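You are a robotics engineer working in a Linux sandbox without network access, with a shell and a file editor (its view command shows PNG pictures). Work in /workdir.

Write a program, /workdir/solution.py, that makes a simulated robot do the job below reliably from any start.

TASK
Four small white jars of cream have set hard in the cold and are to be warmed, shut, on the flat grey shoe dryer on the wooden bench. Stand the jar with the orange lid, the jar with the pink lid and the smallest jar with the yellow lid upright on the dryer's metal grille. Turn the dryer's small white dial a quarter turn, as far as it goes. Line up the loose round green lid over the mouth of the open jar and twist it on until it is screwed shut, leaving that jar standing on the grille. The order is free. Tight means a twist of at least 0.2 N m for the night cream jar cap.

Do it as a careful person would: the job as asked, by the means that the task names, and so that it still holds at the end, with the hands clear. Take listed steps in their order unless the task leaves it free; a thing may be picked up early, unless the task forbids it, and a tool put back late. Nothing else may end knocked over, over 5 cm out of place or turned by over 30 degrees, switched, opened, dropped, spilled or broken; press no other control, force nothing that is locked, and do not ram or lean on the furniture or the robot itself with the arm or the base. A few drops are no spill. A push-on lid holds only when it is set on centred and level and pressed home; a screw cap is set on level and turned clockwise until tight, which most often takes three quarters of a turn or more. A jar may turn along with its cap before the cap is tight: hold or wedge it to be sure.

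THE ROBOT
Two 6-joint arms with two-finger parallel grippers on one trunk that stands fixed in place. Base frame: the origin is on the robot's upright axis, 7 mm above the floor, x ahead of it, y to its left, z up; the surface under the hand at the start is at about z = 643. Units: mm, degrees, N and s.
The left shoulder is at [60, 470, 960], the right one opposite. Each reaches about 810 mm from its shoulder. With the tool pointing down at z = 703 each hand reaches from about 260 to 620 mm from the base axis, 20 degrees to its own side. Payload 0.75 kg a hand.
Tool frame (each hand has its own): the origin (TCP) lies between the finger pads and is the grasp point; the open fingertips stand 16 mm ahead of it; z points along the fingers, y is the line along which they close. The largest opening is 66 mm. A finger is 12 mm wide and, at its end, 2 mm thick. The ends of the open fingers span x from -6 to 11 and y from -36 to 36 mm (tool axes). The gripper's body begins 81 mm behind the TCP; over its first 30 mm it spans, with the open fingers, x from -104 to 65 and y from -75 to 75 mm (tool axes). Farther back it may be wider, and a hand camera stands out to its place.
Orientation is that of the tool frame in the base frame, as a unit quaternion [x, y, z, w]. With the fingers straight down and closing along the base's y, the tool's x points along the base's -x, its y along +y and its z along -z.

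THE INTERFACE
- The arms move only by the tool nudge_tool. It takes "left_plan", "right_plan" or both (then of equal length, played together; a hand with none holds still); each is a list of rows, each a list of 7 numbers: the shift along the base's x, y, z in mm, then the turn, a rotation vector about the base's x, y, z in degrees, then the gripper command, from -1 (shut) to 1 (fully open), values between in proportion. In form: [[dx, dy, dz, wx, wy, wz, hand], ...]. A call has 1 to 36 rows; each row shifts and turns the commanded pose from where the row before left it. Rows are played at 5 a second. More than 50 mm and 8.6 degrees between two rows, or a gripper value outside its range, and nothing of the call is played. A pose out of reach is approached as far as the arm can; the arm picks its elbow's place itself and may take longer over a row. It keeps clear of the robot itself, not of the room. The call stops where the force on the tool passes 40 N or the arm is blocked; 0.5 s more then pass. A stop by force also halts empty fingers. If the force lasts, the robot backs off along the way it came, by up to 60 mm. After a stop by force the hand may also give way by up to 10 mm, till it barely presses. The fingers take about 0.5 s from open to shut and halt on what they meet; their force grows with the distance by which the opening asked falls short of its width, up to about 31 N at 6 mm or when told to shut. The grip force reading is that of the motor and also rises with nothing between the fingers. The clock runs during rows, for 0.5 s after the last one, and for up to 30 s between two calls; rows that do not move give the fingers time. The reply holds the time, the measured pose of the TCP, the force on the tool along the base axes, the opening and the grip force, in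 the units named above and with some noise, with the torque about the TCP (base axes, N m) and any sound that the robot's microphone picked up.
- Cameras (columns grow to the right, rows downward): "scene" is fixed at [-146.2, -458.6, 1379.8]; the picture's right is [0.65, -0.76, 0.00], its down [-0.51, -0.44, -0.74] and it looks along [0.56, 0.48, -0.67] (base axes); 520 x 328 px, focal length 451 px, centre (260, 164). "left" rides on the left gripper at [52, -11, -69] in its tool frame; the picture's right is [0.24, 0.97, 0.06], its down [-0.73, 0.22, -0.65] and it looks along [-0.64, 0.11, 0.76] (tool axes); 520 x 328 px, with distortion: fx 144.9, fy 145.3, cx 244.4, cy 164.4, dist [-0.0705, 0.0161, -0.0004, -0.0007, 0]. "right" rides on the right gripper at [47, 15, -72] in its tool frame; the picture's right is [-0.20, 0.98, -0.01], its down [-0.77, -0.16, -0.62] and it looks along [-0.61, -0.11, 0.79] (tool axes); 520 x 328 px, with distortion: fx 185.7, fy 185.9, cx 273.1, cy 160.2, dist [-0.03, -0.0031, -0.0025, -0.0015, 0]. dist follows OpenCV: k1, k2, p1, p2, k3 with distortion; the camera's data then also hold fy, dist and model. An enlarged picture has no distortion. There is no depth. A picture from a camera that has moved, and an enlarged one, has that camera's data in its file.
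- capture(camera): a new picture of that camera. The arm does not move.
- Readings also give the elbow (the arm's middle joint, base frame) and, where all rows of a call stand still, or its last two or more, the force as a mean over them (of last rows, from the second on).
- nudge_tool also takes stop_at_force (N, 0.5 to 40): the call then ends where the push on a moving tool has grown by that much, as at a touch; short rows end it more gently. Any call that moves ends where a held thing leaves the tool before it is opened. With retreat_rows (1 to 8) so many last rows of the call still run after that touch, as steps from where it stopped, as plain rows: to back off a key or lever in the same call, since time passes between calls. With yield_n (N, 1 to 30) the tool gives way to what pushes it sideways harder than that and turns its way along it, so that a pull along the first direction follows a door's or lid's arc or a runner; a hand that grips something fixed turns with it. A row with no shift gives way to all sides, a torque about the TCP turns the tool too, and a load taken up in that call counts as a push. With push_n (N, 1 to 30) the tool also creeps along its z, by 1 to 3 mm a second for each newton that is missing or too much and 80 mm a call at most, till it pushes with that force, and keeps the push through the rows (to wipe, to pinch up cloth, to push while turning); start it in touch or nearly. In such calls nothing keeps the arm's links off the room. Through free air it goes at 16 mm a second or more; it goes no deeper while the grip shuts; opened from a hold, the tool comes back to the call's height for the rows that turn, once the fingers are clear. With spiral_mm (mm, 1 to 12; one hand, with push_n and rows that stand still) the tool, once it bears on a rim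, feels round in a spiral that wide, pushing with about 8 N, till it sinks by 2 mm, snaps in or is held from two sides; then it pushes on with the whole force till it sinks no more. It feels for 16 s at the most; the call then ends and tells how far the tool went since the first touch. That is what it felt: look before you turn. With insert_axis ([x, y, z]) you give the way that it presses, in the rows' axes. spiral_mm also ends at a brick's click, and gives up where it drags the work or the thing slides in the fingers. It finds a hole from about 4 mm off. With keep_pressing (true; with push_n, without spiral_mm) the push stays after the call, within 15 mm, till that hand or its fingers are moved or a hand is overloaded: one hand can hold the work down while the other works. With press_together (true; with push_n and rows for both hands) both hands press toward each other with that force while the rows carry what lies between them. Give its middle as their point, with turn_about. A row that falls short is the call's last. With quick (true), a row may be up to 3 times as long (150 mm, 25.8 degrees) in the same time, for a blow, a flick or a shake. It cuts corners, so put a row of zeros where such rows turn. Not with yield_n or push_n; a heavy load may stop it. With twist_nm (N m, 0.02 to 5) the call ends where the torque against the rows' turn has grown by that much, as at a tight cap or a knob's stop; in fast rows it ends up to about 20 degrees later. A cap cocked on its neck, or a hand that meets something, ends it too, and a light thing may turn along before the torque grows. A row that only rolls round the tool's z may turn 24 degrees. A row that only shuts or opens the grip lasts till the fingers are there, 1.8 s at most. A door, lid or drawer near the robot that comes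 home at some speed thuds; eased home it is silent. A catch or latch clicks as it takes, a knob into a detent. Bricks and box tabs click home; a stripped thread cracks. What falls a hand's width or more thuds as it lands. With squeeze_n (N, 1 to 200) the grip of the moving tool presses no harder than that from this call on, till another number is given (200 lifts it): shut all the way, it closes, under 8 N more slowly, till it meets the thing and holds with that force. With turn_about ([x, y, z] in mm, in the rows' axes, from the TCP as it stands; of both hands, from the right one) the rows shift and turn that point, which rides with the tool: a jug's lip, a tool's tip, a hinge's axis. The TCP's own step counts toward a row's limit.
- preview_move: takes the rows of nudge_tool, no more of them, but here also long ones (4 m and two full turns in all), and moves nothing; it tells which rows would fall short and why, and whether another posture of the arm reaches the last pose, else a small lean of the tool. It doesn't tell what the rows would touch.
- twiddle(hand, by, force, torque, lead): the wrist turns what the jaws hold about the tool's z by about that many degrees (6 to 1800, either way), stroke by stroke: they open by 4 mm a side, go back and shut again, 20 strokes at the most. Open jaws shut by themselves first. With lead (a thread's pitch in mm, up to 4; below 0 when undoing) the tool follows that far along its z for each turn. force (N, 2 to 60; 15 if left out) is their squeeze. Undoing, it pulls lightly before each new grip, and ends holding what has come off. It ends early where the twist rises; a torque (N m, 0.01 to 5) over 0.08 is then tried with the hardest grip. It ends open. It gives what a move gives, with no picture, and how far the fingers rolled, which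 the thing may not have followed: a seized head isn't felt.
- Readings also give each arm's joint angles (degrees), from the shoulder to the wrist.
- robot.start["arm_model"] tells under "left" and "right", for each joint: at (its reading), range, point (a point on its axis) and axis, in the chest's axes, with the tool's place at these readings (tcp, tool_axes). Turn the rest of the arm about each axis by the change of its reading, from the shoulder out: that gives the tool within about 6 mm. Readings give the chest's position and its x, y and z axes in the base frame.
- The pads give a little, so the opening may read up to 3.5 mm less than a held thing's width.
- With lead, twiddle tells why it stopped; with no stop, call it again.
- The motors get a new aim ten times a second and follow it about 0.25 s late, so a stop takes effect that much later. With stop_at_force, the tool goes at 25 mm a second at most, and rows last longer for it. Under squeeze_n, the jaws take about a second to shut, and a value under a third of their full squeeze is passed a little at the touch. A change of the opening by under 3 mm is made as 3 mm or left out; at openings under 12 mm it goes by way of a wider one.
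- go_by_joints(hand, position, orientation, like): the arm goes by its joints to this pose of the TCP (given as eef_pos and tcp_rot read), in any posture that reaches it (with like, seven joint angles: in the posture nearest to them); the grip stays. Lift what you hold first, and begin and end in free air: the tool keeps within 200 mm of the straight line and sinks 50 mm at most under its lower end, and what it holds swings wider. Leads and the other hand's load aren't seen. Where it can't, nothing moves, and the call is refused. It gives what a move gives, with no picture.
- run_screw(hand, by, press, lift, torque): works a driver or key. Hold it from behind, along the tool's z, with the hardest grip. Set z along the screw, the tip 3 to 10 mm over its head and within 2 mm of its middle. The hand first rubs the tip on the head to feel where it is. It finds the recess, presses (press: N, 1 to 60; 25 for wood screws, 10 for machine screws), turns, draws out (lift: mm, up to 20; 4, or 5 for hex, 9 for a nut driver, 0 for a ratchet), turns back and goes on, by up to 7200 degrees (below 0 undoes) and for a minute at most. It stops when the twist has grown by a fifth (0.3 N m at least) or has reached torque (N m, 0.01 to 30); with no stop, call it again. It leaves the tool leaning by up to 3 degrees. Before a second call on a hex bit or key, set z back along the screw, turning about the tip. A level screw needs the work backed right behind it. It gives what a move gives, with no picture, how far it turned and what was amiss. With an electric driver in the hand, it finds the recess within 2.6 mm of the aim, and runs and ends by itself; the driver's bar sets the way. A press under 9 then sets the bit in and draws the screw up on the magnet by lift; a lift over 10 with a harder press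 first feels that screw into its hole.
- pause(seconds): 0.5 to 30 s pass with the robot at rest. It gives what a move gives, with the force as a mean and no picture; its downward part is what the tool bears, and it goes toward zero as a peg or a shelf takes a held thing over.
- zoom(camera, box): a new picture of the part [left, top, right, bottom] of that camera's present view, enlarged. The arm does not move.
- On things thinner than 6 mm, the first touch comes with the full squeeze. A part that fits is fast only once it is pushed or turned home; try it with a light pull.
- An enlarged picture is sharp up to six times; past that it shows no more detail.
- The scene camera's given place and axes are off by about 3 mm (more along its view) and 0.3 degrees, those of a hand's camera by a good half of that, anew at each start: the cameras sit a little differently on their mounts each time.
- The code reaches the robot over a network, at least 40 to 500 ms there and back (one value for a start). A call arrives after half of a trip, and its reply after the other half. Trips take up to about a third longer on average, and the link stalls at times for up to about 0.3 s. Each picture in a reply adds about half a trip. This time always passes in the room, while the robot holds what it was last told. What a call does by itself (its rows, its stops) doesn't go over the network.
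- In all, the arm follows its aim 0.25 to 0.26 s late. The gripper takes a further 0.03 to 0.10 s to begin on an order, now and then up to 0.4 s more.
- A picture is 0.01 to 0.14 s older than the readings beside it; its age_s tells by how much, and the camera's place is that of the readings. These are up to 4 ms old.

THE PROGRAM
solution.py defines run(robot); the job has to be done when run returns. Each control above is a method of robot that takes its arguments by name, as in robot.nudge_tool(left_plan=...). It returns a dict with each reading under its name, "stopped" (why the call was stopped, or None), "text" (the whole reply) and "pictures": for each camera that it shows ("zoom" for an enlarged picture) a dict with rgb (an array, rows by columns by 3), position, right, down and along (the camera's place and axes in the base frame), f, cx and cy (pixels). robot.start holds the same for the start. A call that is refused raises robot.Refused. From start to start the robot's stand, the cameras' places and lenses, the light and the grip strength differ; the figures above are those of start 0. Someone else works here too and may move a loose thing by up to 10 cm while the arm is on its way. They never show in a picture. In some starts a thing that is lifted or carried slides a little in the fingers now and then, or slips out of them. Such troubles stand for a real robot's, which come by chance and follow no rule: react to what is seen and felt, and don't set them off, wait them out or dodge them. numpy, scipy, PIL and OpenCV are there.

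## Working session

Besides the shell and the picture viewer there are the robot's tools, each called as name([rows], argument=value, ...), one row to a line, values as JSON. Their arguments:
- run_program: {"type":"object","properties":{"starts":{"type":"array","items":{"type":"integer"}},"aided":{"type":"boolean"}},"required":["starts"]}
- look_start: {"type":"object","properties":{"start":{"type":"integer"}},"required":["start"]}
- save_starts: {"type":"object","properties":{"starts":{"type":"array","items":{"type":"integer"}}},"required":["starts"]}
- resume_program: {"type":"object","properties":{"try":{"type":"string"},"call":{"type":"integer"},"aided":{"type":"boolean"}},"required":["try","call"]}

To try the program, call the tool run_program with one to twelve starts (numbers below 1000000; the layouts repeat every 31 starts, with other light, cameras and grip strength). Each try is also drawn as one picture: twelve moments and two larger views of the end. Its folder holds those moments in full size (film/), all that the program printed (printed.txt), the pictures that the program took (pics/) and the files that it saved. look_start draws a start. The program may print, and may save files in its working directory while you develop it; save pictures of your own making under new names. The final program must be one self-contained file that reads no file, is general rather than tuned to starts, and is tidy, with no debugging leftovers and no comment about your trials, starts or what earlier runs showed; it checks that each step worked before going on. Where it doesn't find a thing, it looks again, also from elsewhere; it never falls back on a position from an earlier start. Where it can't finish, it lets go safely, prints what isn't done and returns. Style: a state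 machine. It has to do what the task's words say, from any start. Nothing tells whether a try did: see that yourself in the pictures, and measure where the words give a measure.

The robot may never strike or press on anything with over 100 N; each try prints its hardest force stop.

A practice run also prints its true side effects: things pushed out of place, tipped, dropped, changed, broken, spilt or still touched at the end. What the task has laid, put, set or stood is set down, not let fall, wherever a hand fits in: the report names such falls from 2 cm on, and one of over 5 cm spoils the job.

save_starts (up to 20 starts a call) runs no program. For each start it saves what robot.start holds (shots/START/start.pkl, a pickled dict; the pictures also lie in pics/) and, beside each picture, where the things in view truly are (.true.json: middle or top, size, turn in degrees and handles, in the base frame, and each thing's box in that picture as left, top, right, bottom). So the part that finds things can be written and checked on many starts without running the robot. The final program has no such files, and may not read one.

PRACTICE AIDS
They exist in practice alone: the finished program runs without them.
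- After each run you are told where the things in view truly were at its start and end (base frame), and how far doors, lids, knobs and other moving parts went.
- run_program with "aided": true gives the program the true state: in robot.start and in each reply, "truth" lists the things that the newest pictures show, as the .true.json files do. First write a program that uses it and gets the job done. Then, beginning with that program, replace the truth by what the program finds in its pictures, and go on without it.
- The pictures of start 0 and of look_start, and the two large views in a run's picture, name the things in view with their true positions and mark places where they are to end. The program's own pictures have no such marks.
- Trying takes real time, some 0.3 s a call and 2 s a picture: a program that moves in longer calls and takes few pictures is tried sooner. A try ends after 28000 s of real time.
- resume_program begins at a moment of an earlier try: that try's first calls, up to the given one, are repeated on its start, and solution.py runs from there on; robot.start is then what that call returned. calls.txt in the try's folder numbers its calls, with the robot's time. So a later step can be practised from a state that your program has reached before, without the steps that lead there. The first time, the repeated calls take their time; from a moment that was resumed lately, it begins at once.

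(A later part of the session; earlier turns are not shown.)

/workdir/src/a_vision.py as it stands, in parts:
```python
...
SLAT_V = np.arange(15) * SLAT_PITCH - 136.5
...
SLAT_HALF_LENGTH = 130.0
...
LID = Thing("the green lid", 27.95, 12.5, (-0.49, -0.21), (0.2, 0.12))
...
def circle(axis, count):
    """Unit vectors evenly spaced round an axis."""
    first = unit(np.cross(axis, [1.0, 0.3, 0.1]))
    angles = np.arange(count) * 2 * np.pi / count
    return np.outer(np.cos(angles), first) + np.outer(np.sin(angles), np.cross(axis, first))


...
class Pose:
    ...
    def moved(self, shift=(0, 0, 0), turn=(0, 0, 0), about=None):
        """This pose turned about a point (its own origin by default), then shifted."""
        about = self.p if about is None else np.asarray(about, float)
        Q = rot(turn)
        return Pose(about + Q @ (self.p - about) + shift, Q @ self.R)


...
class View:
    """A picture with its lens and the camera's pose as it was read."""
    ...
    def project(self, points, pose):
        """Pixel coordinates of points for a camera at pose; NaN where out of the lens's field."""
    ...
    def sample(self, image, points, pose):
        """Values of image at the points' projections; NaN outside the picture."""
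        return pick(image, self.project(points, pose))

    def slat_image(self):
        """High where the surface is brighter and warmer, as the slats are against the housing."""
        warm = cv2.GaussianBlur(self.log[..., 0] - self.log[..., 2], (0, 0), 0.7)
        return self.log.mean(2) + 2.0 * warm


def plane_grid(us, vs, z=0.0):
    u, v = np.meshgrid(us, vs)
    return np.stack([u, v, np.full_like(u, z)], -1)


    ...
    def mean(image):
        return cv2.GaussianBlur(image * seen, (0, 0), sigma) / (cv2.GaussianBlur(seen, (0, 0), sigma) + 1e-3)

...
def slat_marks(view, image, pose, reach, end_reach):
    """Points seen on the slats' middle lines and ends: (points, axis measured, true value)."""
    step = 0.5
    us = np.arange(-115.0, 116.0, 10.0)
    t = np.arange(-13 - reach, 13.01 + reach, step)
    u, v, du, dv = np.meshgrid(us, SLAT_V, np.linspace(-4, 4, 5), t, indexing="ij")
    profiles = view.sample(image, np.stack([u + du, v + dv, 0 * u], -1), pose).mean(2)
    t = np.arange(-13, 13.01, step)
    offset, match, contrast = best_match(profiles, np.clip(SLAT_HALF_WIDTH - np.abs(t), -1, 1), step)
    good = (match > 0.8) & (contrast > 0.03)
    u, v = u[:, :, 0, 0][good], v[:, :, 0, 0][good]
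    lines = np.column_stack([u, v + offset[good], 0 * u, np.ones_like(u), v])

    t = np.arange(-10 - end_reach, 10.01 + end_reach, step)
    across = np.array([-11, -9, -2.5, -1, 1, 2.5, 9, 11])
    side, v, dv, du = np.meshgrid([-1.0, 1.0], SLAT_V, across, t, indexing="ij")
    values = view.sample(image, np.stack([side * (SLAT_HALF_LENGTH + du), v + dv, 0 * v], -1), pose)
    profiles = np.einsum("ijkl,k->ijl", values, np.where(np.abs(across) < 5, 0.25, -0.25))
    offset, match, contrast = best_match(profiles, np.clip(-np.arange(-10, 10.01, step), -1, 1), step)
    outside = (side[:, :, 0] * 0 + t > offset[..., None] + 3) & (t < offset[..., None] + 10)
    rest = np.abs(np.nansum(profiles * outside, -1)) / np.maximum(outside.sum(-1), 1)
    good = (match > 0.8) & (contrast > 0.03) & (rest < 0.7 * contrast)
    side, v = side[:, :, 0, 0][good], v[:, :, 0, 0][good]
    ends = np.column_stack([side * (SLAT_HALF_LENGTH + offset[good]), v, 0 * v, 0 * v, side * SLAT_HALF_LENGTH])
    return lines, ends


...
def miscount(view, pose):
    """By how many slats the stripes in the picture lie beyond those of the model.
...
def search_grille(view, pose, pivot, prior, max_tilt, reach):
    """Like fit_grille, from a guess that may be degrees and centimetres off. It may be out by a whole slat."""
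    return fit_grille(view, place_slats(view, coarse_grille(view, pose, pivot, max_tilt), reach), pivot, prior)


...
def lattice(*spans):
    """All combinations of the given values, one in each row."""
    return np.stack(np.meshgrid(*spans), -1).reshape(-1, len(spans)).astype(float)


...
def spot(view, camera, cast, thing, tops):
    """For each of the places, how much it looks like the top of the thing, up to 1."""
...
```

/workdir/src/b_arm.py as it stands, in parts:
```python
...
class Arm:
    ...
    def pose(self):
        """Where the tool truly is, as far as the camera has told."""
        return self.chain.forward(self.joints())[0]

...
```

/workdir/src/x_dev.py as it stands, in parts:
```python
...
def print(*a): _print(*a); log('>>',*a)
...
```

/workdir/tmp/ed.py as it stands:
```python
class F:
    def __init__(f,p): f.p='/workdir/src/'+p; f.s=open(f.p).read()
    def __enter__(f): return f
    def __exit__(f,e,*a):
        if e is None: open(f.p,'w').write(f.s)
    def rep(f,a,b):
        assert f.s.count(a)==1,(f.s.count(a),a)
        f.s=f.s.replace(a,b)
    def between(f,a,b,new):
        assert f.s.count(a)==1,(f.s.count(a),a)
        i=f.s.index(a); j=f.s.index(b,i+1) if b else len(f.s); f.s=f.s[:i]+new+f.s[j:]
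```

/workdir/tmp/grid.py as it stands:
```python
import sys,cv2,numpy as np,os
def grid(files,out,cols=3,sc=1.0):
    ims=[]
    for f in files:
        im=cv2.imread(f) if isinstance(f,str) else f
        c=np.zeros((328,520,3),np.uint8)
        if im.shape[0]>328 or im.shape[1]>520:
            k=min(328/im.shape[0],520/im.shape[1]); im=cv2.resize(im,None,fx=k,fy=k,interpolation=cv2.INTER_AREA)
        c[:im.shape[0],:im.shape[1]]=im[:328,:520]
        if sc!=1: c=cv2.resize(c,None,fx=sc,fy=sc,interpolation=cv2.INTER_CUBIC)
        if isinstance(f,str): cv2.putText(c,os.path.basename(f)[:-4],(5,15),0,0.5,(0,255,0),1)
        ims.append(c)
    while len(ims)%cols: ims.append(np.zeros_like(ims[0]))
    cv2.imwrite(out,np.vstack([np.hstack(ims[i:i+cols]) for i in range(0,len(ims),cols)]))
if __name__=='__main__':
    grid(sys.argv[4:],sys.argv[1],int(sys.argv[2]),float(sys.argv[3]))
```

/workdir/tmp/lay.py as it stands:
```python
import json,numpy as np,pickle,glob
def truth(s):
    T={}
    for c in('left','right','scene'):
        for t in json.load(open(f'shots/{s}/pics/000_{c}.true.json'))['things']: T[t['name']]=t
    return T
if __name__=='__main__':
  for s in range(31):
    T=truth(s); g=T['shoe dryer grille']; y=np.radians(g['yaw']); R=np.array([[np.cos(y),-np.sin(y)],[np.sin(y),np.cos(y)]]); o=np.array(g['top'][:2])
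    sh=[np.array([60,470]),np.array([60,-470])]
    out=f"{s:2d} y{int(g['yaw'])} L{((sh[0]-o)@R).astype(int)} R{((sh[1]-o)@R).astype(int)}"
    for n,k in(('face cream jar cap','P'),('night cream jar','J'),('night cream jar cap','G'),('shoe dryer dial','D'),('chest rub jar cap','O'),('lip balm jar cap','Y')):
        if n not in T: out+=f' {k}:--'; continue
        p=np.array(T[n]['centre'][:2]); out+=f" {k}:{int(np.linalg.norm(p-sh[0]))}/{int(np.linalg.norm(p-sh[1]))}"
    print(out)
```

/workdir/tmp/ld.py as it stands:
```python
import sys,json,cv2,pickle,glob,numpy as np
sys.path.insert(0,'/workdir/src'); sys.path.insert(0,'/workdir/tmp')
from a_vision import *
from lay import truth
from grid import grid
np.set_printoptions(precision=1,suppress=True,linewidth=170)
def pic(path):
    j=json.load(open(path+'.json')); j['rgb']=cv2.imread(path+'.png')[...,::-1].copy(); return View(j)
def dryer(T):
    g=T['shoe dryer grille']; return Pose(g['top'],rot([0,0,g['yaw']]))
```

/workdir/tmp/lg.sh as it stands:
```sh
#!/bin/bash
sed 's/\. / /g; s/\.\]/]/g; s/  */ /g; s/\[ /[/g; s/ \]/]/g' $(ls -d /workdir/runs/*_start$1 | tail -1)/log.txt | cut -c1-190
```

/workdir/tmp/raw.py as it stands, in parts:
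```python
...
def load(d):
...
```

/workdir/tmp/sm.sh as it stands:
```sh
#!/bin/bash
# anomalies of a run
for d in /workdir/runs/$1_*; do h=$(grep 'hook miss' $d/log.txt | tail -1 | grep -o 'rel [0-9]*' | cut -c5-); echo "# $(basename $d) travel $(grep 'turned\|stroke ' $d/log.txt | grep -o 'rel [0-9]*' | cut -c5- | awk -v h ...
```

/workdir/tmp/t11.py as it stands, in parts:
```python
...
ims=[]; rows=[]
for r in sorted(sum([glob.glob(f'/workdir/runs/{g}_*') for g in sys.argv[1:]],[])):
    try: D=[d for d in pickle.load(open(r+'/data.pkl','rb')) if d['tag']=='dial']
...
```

```bash
cd /workdir; bash tmp/sm.sh 038 110; echo; bash tmp/lg.sh 116 | grep -A12 TURN_DIAL | head -20;  bash tmp/lg.sh 118 | grep -B14 -A12 STOP | cut -c1-150; bash tmp/lg.sh 114 | grep -B12 -A12 "does not stand"
```

```text
# 038_start112 travel 219 258 260  insp 0.93 0.95 0.96 0.94 
# 038_start113 travel 220 258 258  insp 0.82 0.94 0.81 0.72 
 STOP call 135 stopped in row 5 (right hand): the held thing left the tool; the commanded pose is now the meas
>> STAND_JAR: stopped in row 5 (right hand): the held thing left the tool; the commanded pose is now the measu
>> RECOVER: the jar with the orange lid has slipped out
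 STOP call 152 stopped in row 7 (right hand): the held thing left the tool; the commanded pose is now the meas
>> STAND_JAR: stopped in row 7 (right hand): the held thing left the tool; the commanded pose is now the measu
>> RECOVER: the jar with the orange lid has slipped out
# 038_start114 travel 231 260 260 260  insp 0.96 0.83 0.87 0.69 
 fit_mount failed
 STOP call 82 stopped in row 5 (right hand): the force on the tool passed its limit at 40 N (the readings are 
>> STAND_JAR: the jar with the pink lid does not stand in its place on the grille
# 038_start115 travel 209 256 260  insp 0.92 0.94 0.96 0.96 
# 038_start116 travel 222 258 259  insp 0.76 0.94 0.71 0.83 
 STOP call 213 stopped in row 33 (right hand): the torque grew by the amount asked; the commanded pose is now 
>> the dial stands at 88 degrees
# 038_start117 travel 227 259 259  insp 0.81 0.75 0.94 0.68 
# 038_start118 travel 211 255 259  insp 0.58 0.31 0.60 0.65 
 STOP call 37 stopped in row 3 (right hand): the force on the tool passed its limit at 40 N (the readings are 
>> BRING_NEAR: stopped in row 3 (right hand): the force on the tool passed its limit at 40 N (the readings are
# 038_start119 travel 235 260 260  insp 0.67 0.68 0.78 0.76 
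# 038_start120 travel 230 260 260  insp 0.77 0.81 0.92 0.78 
# 038_start121 travel 226 260 259 259  insp 0.30 0.38 0.27 0.07 
 STOP call 106 stopped in row 5 (left hand): the force on the tool passed its limit at 40 N (the readings are 
# 038_start122 travel 212 260 260  insp 0.75 0.95 0.84 0.77 
 fit_mount failed
# 038_start123 travel 216 257 260  insp 0.89 0.96 0.93 0.88 

== TURN_DIAL call 201 t 254.6 cpu 10
 plan right [182 -110 63] lean 0 q [-10 19 130 -1 31 -57] gap 7.0
 correct [-0 1.5 -0.1] [-0.2 -0.2 -0]
 dial [0.3 -0.8 -0.2] true 0.0
 shut 26.4 grip 12.9
 STOP call 213 stopped in row 33 (right hand): the torque grew by the amount asked; the commanded pose is now the measured one
 dial [0.3 -0.7 0.1] true 89.0
>> the dial stands at 88 degrees
== INSPECT call 217 t 285.1 cpu 11
 noted greenJ[-84 -101]e0 orange[60 -26]e0 yellow[38 74]e0 pink[-61 13]e0
 inspect yellow 0.76
 inspect greenJ 0.94
 inspect orange 0.71
 agree 0.01 [8.9 13.7 2.5]
 correct [8.9 13.7 2.5] [3 3.6 -8]
 plan right [105 -95 26] lean 0 q [39 35 111 -6 33 -42] gap 10.0
 correct [-0.1 -0.3 -2.6] [-0.4 -0 -0.2]
 measure green [90.2 -95.6 12.6] err [0.5 0.5 -0.6]
 plan right [88 -93 26] lean 0 q [40 35 109 -5 35 -3] gap 10.0
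 correct [0 -0.3 0.2] [0 0.1 -0.1]
 measure green [89.8 -95.7 12.2] err [0.1 0.5 -1.1]
 measure green [89.8 -96.1 11.9] err [0.1 0.1 -1.4]
 shut 55.2 grip 32.1
 load [4.1 0.2 6.1] [-0.6 -0.2 -57] w 55.2 err [0.7 -0.4 -1.2]
 plan right [96 -85 29] lean 1 q [39 35 109 -5 34 -33] gap 12.0
 correct [0.2 0 -0.3] [-0.1 -0.1 0.2]
 load [4 0 6.1] [-0.6 -0.2 -57] w 55.2 err [-0 1 -1]
 STOP call 37 stopped in row 3 (right hand): the force on the tool passed its limit at 40 N (the readings are from after the stop); the commanded pose
>> BRING_NEAR: stopped in row 3 (right hand): the force on the tool passed its limit at 40 N (the readings are from after the stop); the commanded pos
== RECOVER call 37 t 43.7 cpu 6
 load [4.1 0.1 5.9] [-0.6 -0.2 -57] w 55.2 err [0.5 0.6 -2.1]
 plan right [87 -93 28] lean 1 q [41 35 110 -6 34 -3] gap 12.0
 correct [0.6 0.2 0.4] [0.2 0.1 -0.1]
 load [4.2 0.1 5.9] [-0.6 -0.2 -57] w 55.2 err [0.4 1 -1.5]
 measure green [89.5 -93.8 11.6] err [-0.2 1.4 -1.6]
== BRING_NEAR call 49 t 56.9 cpu 6
== TAKE_LID call 49 t 56.9 cpu 6
 plan right [87 -91 25] lean 0 q [40 36 109 -6 35 -2] gap 9.0
 correct [-0.7 -0.3 0.1] [0 0 -0.2]
 measure green [89.9 -94.4 12.1] err [0.2 0.8 -1.1]
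 agree 0.25 [18.8 -11.7 9.4]
 correct [-1.1 -10.4 9.4] [4.5 -4.5 -4.6]
 measure pink [-202.5 -96.5 7.3] err [-12.6 13 4.1]
 plan left [-198 -99 7] lean 36 q [37 58 78 57 52 -118] gap 23.0
 measure pink [-197.6 -96.2 8.3] err [-7.8 13.3 5.1]
 measure pink [-198.4 -97.4 7.6] err [-8.6 12.1 4.4]
 shut 56.4 grip 33.3
 load [4.2 -0.2 -3.3] [-33.5 -0.2 -46.1] w 56.4 err [-9.8 9.3 4.6]
== STAND_JAR call 238 t 326.6 cpu 12
 plan left [-96 17 63] lean 36 q [49 62 55 9 26 -1] gap 24.0
 load [4.3 0.1 -3.1] [-33.5 -0.2 -46.1] w 56.4 err [-7.2 4.3 2.9]
 measure pink [-97.9 16.4 58.9] err [-6.9 4.7 5.7]
>> STAND_JAR: the jar with the pink lid does not stand in its place on the grille
== RECOVER call 251 t 345.3 cpu 13
== CHECK_JAR call 253 t 349.2 cpu 13
== TAKE_JAR call 253 t 349.2 cpu 13
 plan right [-101 19 57] lean 20 q [45 55 66 -3 40 3] gap 38.0
 correct [0.5 -0.2 1.5] [0.1 0.1 -0.1]
 measure pink [-90.4 10.6 52.8] err [0.6 -1.1 -0.4]
 plan right [-93 13 51] lean 16 q [45 56 64 -4 44 3] gap 30.0
 correct [-0.3 -0 -0.1] [0.1 0.1 0.1]
 measure pink [-90.3 10.5 53.1] err [0.7 -1.2 -0.2]
 measure pink [-90.2 10.3 52.9] err [0.9 -1.4 -0.3]
 shut 55.9 grip 33.4
 load [4.7 -0.3 -2.9] [-16 0.2 -54.7] w 55.9 err [-0.1 -0.2 -1.6]
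```

```bash
cd /workdir; bash tmp/lg.sh 114 | grep -B14 "measure pink \[-202" ; for s in 118 121 107; do bash tmp/lg.sh $s | grep -m1 noted; done; cat tmp/ov.py; python3 - <<'E'
import sys; sys.path.insert(0,'tmp')
from ld import *
ims=[]
def draw(d):
    v=View(d['pic']); im=v.rgb[...,::-1].copy()
    for s in SLAT_V:
        px=v.project(np.array([[u,s,0] for u in np.linspace(-130,130,14)]),v.pose)
        for p in px:
            if np.isfinite(p).all(): cv2.circle(im,tuple(p.astype(int).tolist()),1,(0,255,0),-1)
    return im
for s in (118,121): ims.append(draw([d for d in pickle.load(open(f'runs/038_start{s}/data.pkl','rb')) if d['tag']=='note'][0]))
ims.append(draw([d for d in pickle.load(open(f'runs/037_start107/data.pkl','rb')) if d['tag']=='note'][0]))
D=pickle.load(open(f'runs/038_start114/data.pkl','rb'))
C=[d for d in D if d['tag']=='calib']
ims+=[draw(d) for d in C[-2:]]+[d['pic']['rgb'][...,::-1] for d in D if d['tag']=='mount']
grid(ims,'tmp/g.png',3)
E
```

```text
 load [4.3 -0.1 -3] [-0.2 -0 -57] w 36.6 err [0.3 0 0.3]
== STAND_JAR call 198 t 272.5 cpu 9
 plan right [78 77 40] lean 0 q [28 55 66 -4 59 3] gap 24.0
 correct [-0.5 -0.1 -0.7] [-0.1 0.1 -0]
 load [4.3 -0.1 -2.7] [-0.2 -0 -57] w 36.8 err [-0.2 -1.4 -0.9]
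 measure yellow [78 77.4 33] err [-0.7 -1.2 -0.2]
== CHECK_JAR call 210 t 289.3 cpu 9
== TAKE_JAR call 210 t 289.3 cpu 9
 plan left [-185 -109 2] lean 36 q [43 52 87 59 37 -109] gap 17.0
 plan left [-118 -111 94] lean 16 q [58 48 68 0 49 -0] gap 25.0
 agree -0.34 [-21.1 -9.1 9.4]
 agree 2.42 [-1.1 -10.4 9.4]
 agree 0.25 [18.8 -11.7 9.4]
 correct [-1.1 -10.4 9.4] [4.5 -4.5 -4.6]
 measure pink [-202.5 -96.5 7.3] err [-12.6 13 4.1]
 noted orange[324 -135]e15 yellow[315 -9]e14 pink[-174 -126]e21 green[108 -96]e18 open[-60 -93]e20
 noted orange[321 -117]e13 yellow[309 -9]e13 pink[-195 -117]e2 green[102 -96]e11 open[-75 -96]e4
 noted orange[306 -120]e15 yellow[327 -9]e19 pink[-174 -114]e19 green[108 -96]e17 open[-66 -93]e13
# overlay: ov.py RUN TAG [name-substring] [first] [count]
from ld import *
TH={t.name:t for t in (PINK,ORANGE,YELLOW,LID,SHUT_JAR)}
ims=[]
a=sys.argv[1:]+['']*3
es=[e for r in a[0].split(',') for e in pickle.load(open(f'runs/{r}/data.pkl','rb')) if e['tag']==a[1] and a[2] in str(e['more'][:1])]
print(len(es)); i=int(a[3] or 0); es=es[i:i+int(a[4] or 8)]
for e in es:
    v=View(e['pic']); im=np.ascontiguousarray(v.rgb[...,::-1])
    if e['tag'] in('lid','held') and e['more'][4] is not None:
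        th=TH[e['more'][0]]
        for p in v.project(round_outline(v.pose.p,e['more'][4],e['more'][2],lid_profile(th.radius),36)[0],v.pose):
            if np.isfinite(p).all(): cv2.circle(im,tuple(int(x) for x in p),1,(0,0,255),-1)
    ims.append(cv2.resize(im,(390,246),interpolation=cv2.INTER_AREA))
n=min(4,len(ims)); ims+=[ims[0]*0]*(-len(ims)%n)
cv2.imwrite('tmp/g.png',np.vstack([np.hstack(ims[i:i+n]) for i in range(0,len(ims),n)]))
```

View /workdir/tmp/g.png

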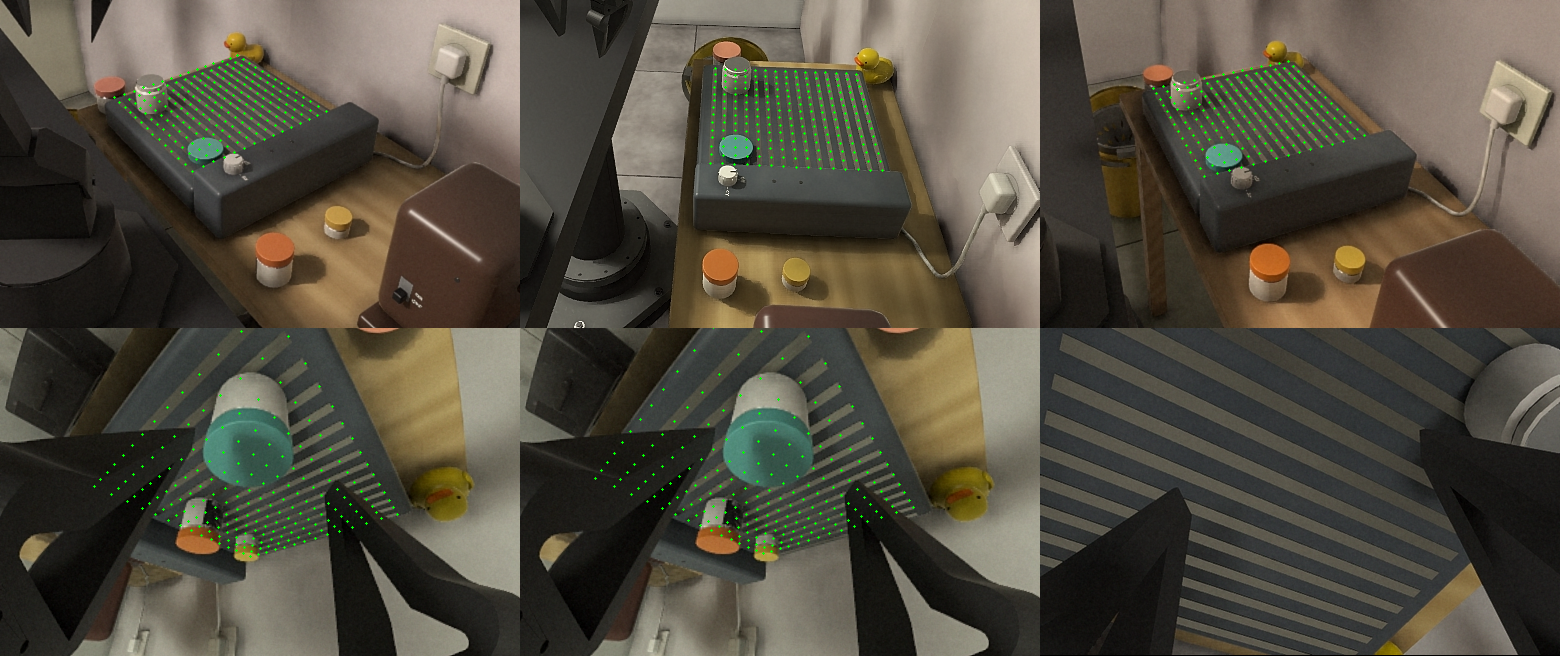

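```bash
cd /workdir; cat tmp/t10.py | head -30; cat > tmp/t12.py <<'E'
from ld import *
def overhang(view, pose):
    image, us = view.slat_image(), np.arange(-170.0, 171.0)
    slat, *gaps = (view.sample(image, plane_grid(us, SLAT_V + dv), pose) for dv in (0.0, -10.0, 10.0))
    c = slat - np.mean(gaps, 0)
    usual = np.nanmedian(c[:, 70:-70]).clip(0.03)
    col = np.nan_to_num(np.nanmedian(c / usual, 0).clip(0, 1), nan=0.5)
    return np.convolve(col, np.ones(261), "valid").argmax() - 40, col
ims=[]
for r in sorted(sum([glob.glob(f'/workdir/runs/{g}_*') for g in sys.argv[1:]],[])):
    try: d=[d for d in pickle.load(open(r+'/data.pkl','rb')) if d['tag']=='note'][0]
    except Exception as e: continue
    v=View(d['pic']); tops=np.array([90,-95,12.5])+lattice(np.arange(-30,31.),np.arange(-30,31.),[0])
    s=spot(v,v.pose,d['more'][0],LID,tops); w=(s-s.max()+.1).clip(0); e=w@tops/w.sum()-[90,-95,12.5]
    o,col=overhang(v,v.pose)
    print(r.split('/')[-1][4:],e[:2].round(),o,end=' ; ')
    if abs(e[0]-o)>5:
        f=v.sample(v.slat_image(),plane_grid(np.arange(-200,200.),np.arange(-160,160.)),v.pose); f=np.nan_to_num((f-np.nanmedian(f))*200+128).clip(0,255).astype(np.uint8)
        im=cv2.cvtColor(f,8); cv2.polylines(im,[np.c_[np.arange(341)+30,310-100*col].astype(np.int32)],False,(0,0,255)); cv2.putText(im,r[-8:],(5,15),0,.5,(0,255,0)); ims.append(im)
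if ims: grid(ims[:6],'/workdir/tmp/g.png',3)
E
python3 tmp/t12.py 035 037 038 2>&1 | grep -v Warn
```

```text
import pickle,glob,sys
exec(open('src/a_vision.py').read()+open('src/b_arm.py').read()+open('src/c_job.py').read())
NAMES={PINK:'face cream jar cap',ORANGE:'chest rub jar cap',YELLOW:'lip balm jar cap',LID:'night cream jar cap',OPEN_JAR:'night cream jar'}
bad=Counter(); sc={t:[] for t in NAMES}; seen=set()
for f in sorted(x for p in sys.argv[1:] for x in glob.glob(f'runs/{p}_*/data.pkl'))[::-1]:
    if f[9:] in seen: continue
    es=[e for e in pickle.load(open(f,'rb')) if e['tag']=='note'][:1]
    for e in es:
        seen.add(f[9:])
        j=Job.__new__(Job); j.dryer=Pose(np.zeros(3),np.eye(3)); j.places=Places(); j.load=None
        v=View(e['pic']); j.note_things(v,v.pose,e['more'][0]); T=e['truth']; g=T['shoe dryer grille']; D=Pose(g['top'],rot([0,0,g['yaw']]))
        for t,n in NAMES.items():
            if n not in T: continue
            if t not in j.places: bad[t.name,'missing']+=1
            elif apart(j.places[t],D.local(T[n]['centre']))>20: bad[t.name,'wrong']+=1; print(f[5:17],t.name,j.places[t])
            else: sc[t].append(max(s.score for s in j.places.sightings if s.top is j.places[t]))
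print(len(seen),dict(bad))
for t,s in sc.items(): print(t.name,np.sort(s)[:6].round(2),np.median(s).round(2))
start13 [ 1. -2.] 0 ; start21 [ 0. -3.] 0 ; start24 [ 5. -2.] 0 ; start25 [ 2. -1.] 0 ; start26 [ 3. -2.] -15 ; start27 [-0.  0.] 0 ; start28 [ 7. -2.] 0 ; start29 [ 8. -1.] 0 ; start30 [ 2. -3.] -6 ; start100 [ 1. -0.] 0 ; start101 [-2. -2.] -3 ; start102 [-0. -0.] -2 ; start103 [-1. -0.] 0 ; start104 [ 0. -3.] 0 ; start105 [-1. -0.] -1 ; start106 [ 1. -0.] 0 ; start107 [18. -2.] 3 ; start108 [ 1. -0.] 0 ; start109 [ 8. -1.] 0 ; start110 [ 3. -2.] 0 ; start111 [13. -1.] 0 ; start112 [ 5. -3.] 0 ; start113 [2. 0.] 0 ; start114 [-2. -0.] -1 ; start115 [ 3. -0.] 0 ; start116 [-1.  0.] 0 ; start117 [ 0. -2.] 0 ; start118 [18. -2.] 11 ; start119 [17. -2.] 3 ; start120 [-1. -1.] 0 ; start121 [11.  0.] 0 ; start122 [-0. -0.] 0 ; start123 [9. 0.] 0 ; 
```

View /workdir/tmp/g.png

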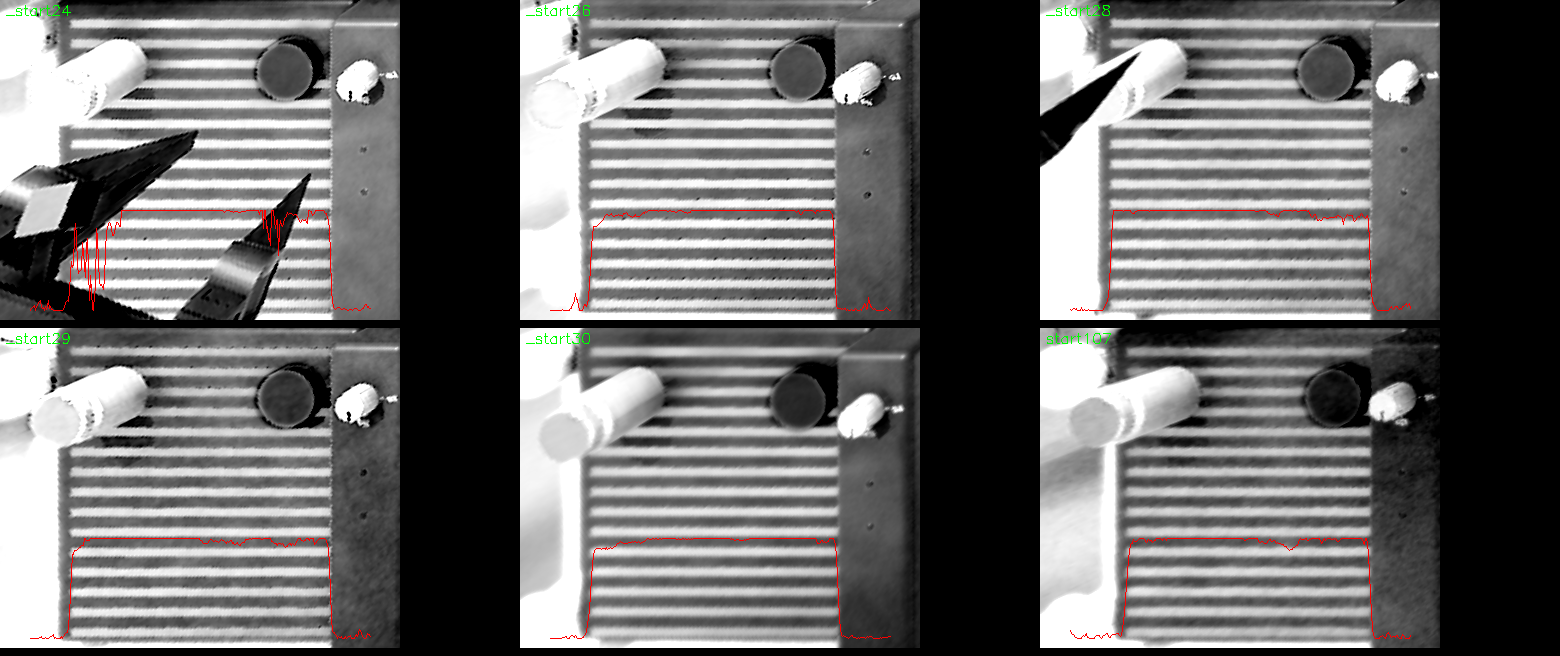

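```bash
cd /workdir; cat > tmp/t13.py <<'E'
from ld import *
for r in sorted(sum([glob.glob(f'/workdir/runs/{g}_*') for g in sys.argv[1:]],[])):
    try: d=[d for d in pickle.load(open(r+'/data.pkl','rb')) if d['tag']=='note'][0]
    except Exception as e: continue
    v=View(d['pic']); tops=np.array([90,-95,12.5])+lattice(np.arange(-30,31.),np.arange(-30,31.),[0])
    fit=search_grille(v,v.pose.moved([10,15,5]),np.zeros(3),np.array([30.0, 30.0, 30.0, 0.1, 0.1, 10.0]),0.0,90.0); c=fit[0].moved([0,-20*miscount(v,fit[0]),0])
    s=spot(v,c,d['more'][0],LID,tops); w=(s-s.max()+.1).clip(0); e=w@tops/w.sum()-[90,-95,12.5]
    print(r.split('/')[-1][9:],'%.2f'%((c.p[0]-130)/c.p[2]),e[:2].round(),fit[2],end=' ; ')
E
python3 tmp/t13.py 035 037 038 2>&1 | grep -v Warn; cd tmp; python3 - <<'E'
from ed import F
with F('a_vision.py') as f:
    f.rep('''    good = (match > 0.8) & (contrast > 0.03) & (rest < 0.7 * contrast)
''','''    good = (match > 0.8) & (contrast > 0.03) & (rest < 0.7 * contrast)
    good[1] &= pose.p[0] - SLAT_HALF_LENGTH < 0.3 * pose.p[2]  # or else the console hides these ends
''')
E
cd ..; echo; python3 tmp/t13.py 035 037 038 2>&1 | grep -v Warn
```

```text
13 -1.07 [ 1. -1.] 15 ; 21 0.25 [ 1. -3.] 25 ; 24 0.73 [ 5. -2.] 13 ; 25 0.51 [ 2. -1.] 24 ; 26 1.09 [19. -2.] 10 ; 27 -0.19 [-0.  0.] 29 ; 28 0.79 [ 7. -2.] 20 ; 29 0.82 [ 8. -1.] 19 ; 30 0.92 [ 1. -3.] 10 ; 100 0.57 [ 1. -0.] 25 ; 101 -0.84 [-0. -2.] 13 ; 102 -0.79 [ 0. -0.] 17 ; 103 -0.82 [-1. -0.] 15 ; 104 0.52 [ 0. -3.] 23 ; 105 -0.72 [-1. -0.] 21 ; 106 0.43 [ 1. -0.] 26 ; 107 1.05 [18. -2.] 11 ; 108 0.49 [1. 0.] 27 ; 109 0.82 [ 9. -1.] 12 ; 110 0.62 [ 3. -2.] 21 ; 111 0.98 [13. -1.] 19 ; 112 0.74 [ 5. -3.] 22 ; 113 0.58 [2. 0.] 26 ; 114 -0.79 [-1. -0.] 23 ; 115 0.61 [ 3. -0.] 25 ; 116 -0.74 [-1.  0.]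 19 ; 117 0.13 [ 0. -2.] 27 ; 118 1.02 [ 2. -2.] 10 ; 119 1.01 [17. -2.] 11 ; 120 -0.82 [-2. -1.] 25 ; 121 0.94 [12.  0.] 19 ; 122 -0.77 [-1. -0.] 20 ; 123 0.87 [9. 0.] 21 ; 

13 -1.07 [ 1. -1.] 15 ; 21 0.25 [ 1. -3.] 25 ; 24 0.72 [ 3. -2.] 4 ; 25 0.51 [ 2. -1.] 10 ; 26 1.06 [ 3. -2.] 10 ; 27 -0.19 [-0.  0.] 29 ; 28 0.76 [ 3. -2.] 10 ; 29 0.79 [ 3. -1.] 9 ; 30 0.92 [ 1. -3.] 10 ; 100 0.57 [ 1. -0.] 12 ; 101 -0.84 [-0. -2.] 13 ; 102 -0.79 [ 0. -0.] 17 ; 103 -0.82 [-1. -0.] 15 ; 104 0.52 [ 1. -3.] 9 ; 105 -0.72 [-1. -0.] 21 ; 106 0.44 [ 2. -0.] 11 ; 107 1.02 [ 2. -2.] 9 ; 108 0.49 [2. 0.] 12 ; 109 0.79 [ 4. -1.] 6 ; 110 0.61 [ 1. -2.] 9 ; 111 0.91 [ 3. -2.] 9 ; 112 0.72 [ 2. -3.] 10 ; 113 0.58 [2. 0.] 11 ; 114 -0.79 [-1. -0.] 23 ; 115 0.61 [ 2. -0.] 10 ; 116 -0.74 [-1.  0.] 19 ; 117 0.13 [ 0. -2.] 27 ; 118 1.02 [ 2. -2.] 10 ; 119 0.99 [ 3. -2.] 8 ; 120 -0.82 [-2. -1.] 25 ; 121 0.87 [ 3. -1.] 10 ; 122 -0.77 [-1. -0.] 20 ; 123 0.81 [3. 0.] 11 ; 
```

```bash
cd /workdir; sed -i 's/SLAT_HALF_LENGTH < 0.3 \* pose.p\[2\]/SLAT_HALF_LENGTH < 0.45 * pose.p[2]/' src/a_vision.py; python3 - <<'E'
import pickle,numpy as np,glob
np.set_printoptions(precision=0,suppress=True,linewidth=200)
for r in sorted(glob.glob('runs/038_*')):
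    R=pickle.load(open(r+'/snap.pkl','rb'))['raw']; out=[]
    for i in range(3,len(R)-1):
        if R[i][1] in('STAND_JAR','BRING_NEAR','RECOVER') and np.allclose(R[i][2],R[i-1][2]) and R[i+1][2][2]>R[i][2][2]+25 and R[i-1][2][2]>R[i-2][2][2]-20:
            out.append('/'.join('%d'%np.linalg.norm(R[k][5]) for k in (i-3,i-2,i-1))+'(z'+'/'.join('%d'%R[k][5][2] for k in (i-3,i-2,i-1))+')')
    print(r[-3:],*out)
R=pickle.load(open('runs/038_start118/snap.pkl','rb'))['raw']
for r in R[19:30]: print(r[1],r[2],r[5])
E
```

```text
112 4/10/20(z3/7/11) 14/5/16(z3/3/9) 17/18/19(z4/4/7)
113 13/15/3(z8/-11/0) 17/5/19(z5/4/9) 21/18/18(z0/4/6) 5/14/16(z4/3/8)
114 17/18/21(z5/5/10) 8/21/26(z5/10/15) 23/10/26(z9/6/-8) 21/22/21(z5/4/8)
115 14/16/16(z3/3/7) 6/22/17(z4/8/13) 6/9/21(z3/8/17)
116 5/4/9(z4/4/9) 4/4/15(z2/1/8)
117 17/20/10(z3/3/6) 3/22/13(z3/7/11) 8/14/17(z3/7/11) 14/15/17(z5/5/10) 23/23/23(z2/7/10)
118 13/14/13(z6/7/6) 15/10/20(z6/6/15) 7/21/18(z3/7/17) 6/5/22(z4/4/9) 7/6/21(z4/2/8)
119 23/4/3(z5/4/3) 4/2/18(z2/2/9) 4/25/12(z4/8/10) 18/14/17(z5/3/8) 7/5/13(z3/3/9) 25/26/22(z5/3/7)
120 6/11/25(z4/11/19) 12/13/11(z4/5/8) 5/10/19(z3/3/8)
121 6/13/24(z4/12/15) 9/21/10(z3/5/6) 19/21/16(z4/2/6)
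122 4/6/9(z3/4/7) 5/20/16(z4/9/15) 24/26/9(z5/9/8)
123 9/21/23(z-6/6/3) 19/19/19(z2/3/8) 16/19/16(z3/3/7) 9/14/15(z4/5/11) 23/23/13(z4/5/6)
BRING_NEAR [ 383. -224.  759.] [ 2.  3. -9.]
BRING_NEAR [ 381. -224.  744.] [-10.  -9.   6.]
BRING_NEAR [ 380. -222.  725.] [-8. -5.  6.]
BRING_NEAR [ 380. -222.  713.] [-11. -11.  15.]
RECOVER [ 380. -226.  753.] [ 11.   9. -10.]
RECOVER [ 371. -218.  757.] [  8.   5. -10.]
RECOVER [ 367. -221.  739.] [1. 0. 6.]
RECOVER [ 370. -219.  737.] [-10.  -9.   7.]
RECOVER [ 371. -218.  721.] [-6. -6.  7.]
RECOVER [ 371. -217.  709.] [-10.  -8.  16.]
RECOVER [ 371. -217.  709.] [-11. -10.  10.]
```

```bash
cd /workdir; for s in 107 114 121; do bash tmp/lg.sh $s | grep -B6 -A3 STOP | cut -c1-120|grep -v measure; done; python3 - <<'E'
import pickle,numpy as np,glob
np.set_printoptions(precision=0,suppress=True,linewidth=200)
for r in ('037_start107','038_start114','038_start121'):
    R=[x for x in pickle.load(open(f'runs/{r}/snap.pkl','rb'))['raw'] if x[1]=='TIGHTEN']
    print(r,' '.join('%d,%d'%(np.linalg.norm(x[5][:2]),x[5][2]) if x[5][2]>8 else '.' for x in R))
E
```

```text
 turned jar [-85 -94] cap [-85 -94 53] t1 rel 125
== TIGHTEN call 90 t 102.0 cpu 7
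 plan right [-85 -91 76] lean 0 q [59 53 61 -3 66 -41] gap 60.0
 correct [-0.3 0 -0.5] [-0.2 -0.2 -0.1]
 STOP call 109 stopped in row 3 (right hand): the force on the tool passed its limit at 40 N (the readings are from afte
>> a stroke ends early: stopped in row 3 (right hand): the force on the tool passed its limit at 40 N (the readings are 
 stroke 0.07 0.21 jar [-83 -94] cap [-83 -94 52] t0 rel 149
== TIGHTEN call 113 t 135.5 cpu 8
 turned jar [-85 -93] cap [-85 -93 53] t1 rel 128
== TIGHTEN call 62 t 81.3 cpu 4
 plan right [-85 -90 76] lean 0 q [53 49 71 -4 60 -37] gap 60.0
 correct [0.4 0.6 -0.7] [-0.2 -0.2 -0.3]
 STOP call 82 stopped in row 5 (right hand): the force on the tool passed its limit at 40 N (the readings are from after
>> a stroke ends early: stopped in row 5 (right hand): the force on the tool passed its limit at 40 N (the readings are 
 stroke 0.03 0.17 jar [-82 -94] cap [-82 -94 52] t0 rel 157
== TIGHTEN call 86 t 120.1 cpu 4
 agree 0.90 [2.4 1 -2.8]
 agree -0.60 [22.4 2.6 -2.8]
 correct [2.4 1 -2.8] [-0.3 -3 0.7]
 correct [0.2 -0.2 -0.1] [-0.1 -0.1 0.1]
 STOP call 106 stopped in row 5 (left hand): the force on the tool passed its limit at 40 N (the readings are from after
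>> a stroke ends early: stopped in row 5 (left hand): the force on the tool passed its limit at 40 N (the readings are f
 stroke 0.07 0.11 0.20 jar [-92 -97] cap [-92 -97 52] t0 rel 166
== TIGHTEN call 109 t 139.0 cpu 6
037_start107 . . . . . . . . . . 9,15 13,21 14,20 3,25 18,31 . . . . . . . . . . 5,10 20,14 19,19 6,23 23,25 5,25 8,27 10,31 15,29 24,26 20,11 . . . . . . . . . . . . . . . . . 14,14 8,17 25,26 2,24 16,29 15,31 18,26 8,28 1,10 . . . . . . . . . .
038_start114 . . . . . . . . . . . 10,17 6,18 1,22 7,23 2,27 . . . . . . . . . . . . . 4,13 1,21 3,23 10,28 17,29 4,29 6,29 11,26 13,9 . . . . . . . . . . . . . 2,13 9,20 7,24 17,29 12,27 7,27 12,32 6,26 17,24 21,9 . . . . . . . . . . . . .
038_start121 . . . . . . . . . . . . . . . . . . . . . 2,11 15,13 0,22 10,22 5,23 1,26 16,27 . . . . . . . . . . . . 5,17 1,20 2,22 20,27 4,28 4,26 3,26 0,31 19,27 5,13 . . . . . . . . . . . . . 10,14 6,18 13,26 13,26 19,27 5,26 2,28 3,25 9,27 9,14 . . . . . . . . .
```

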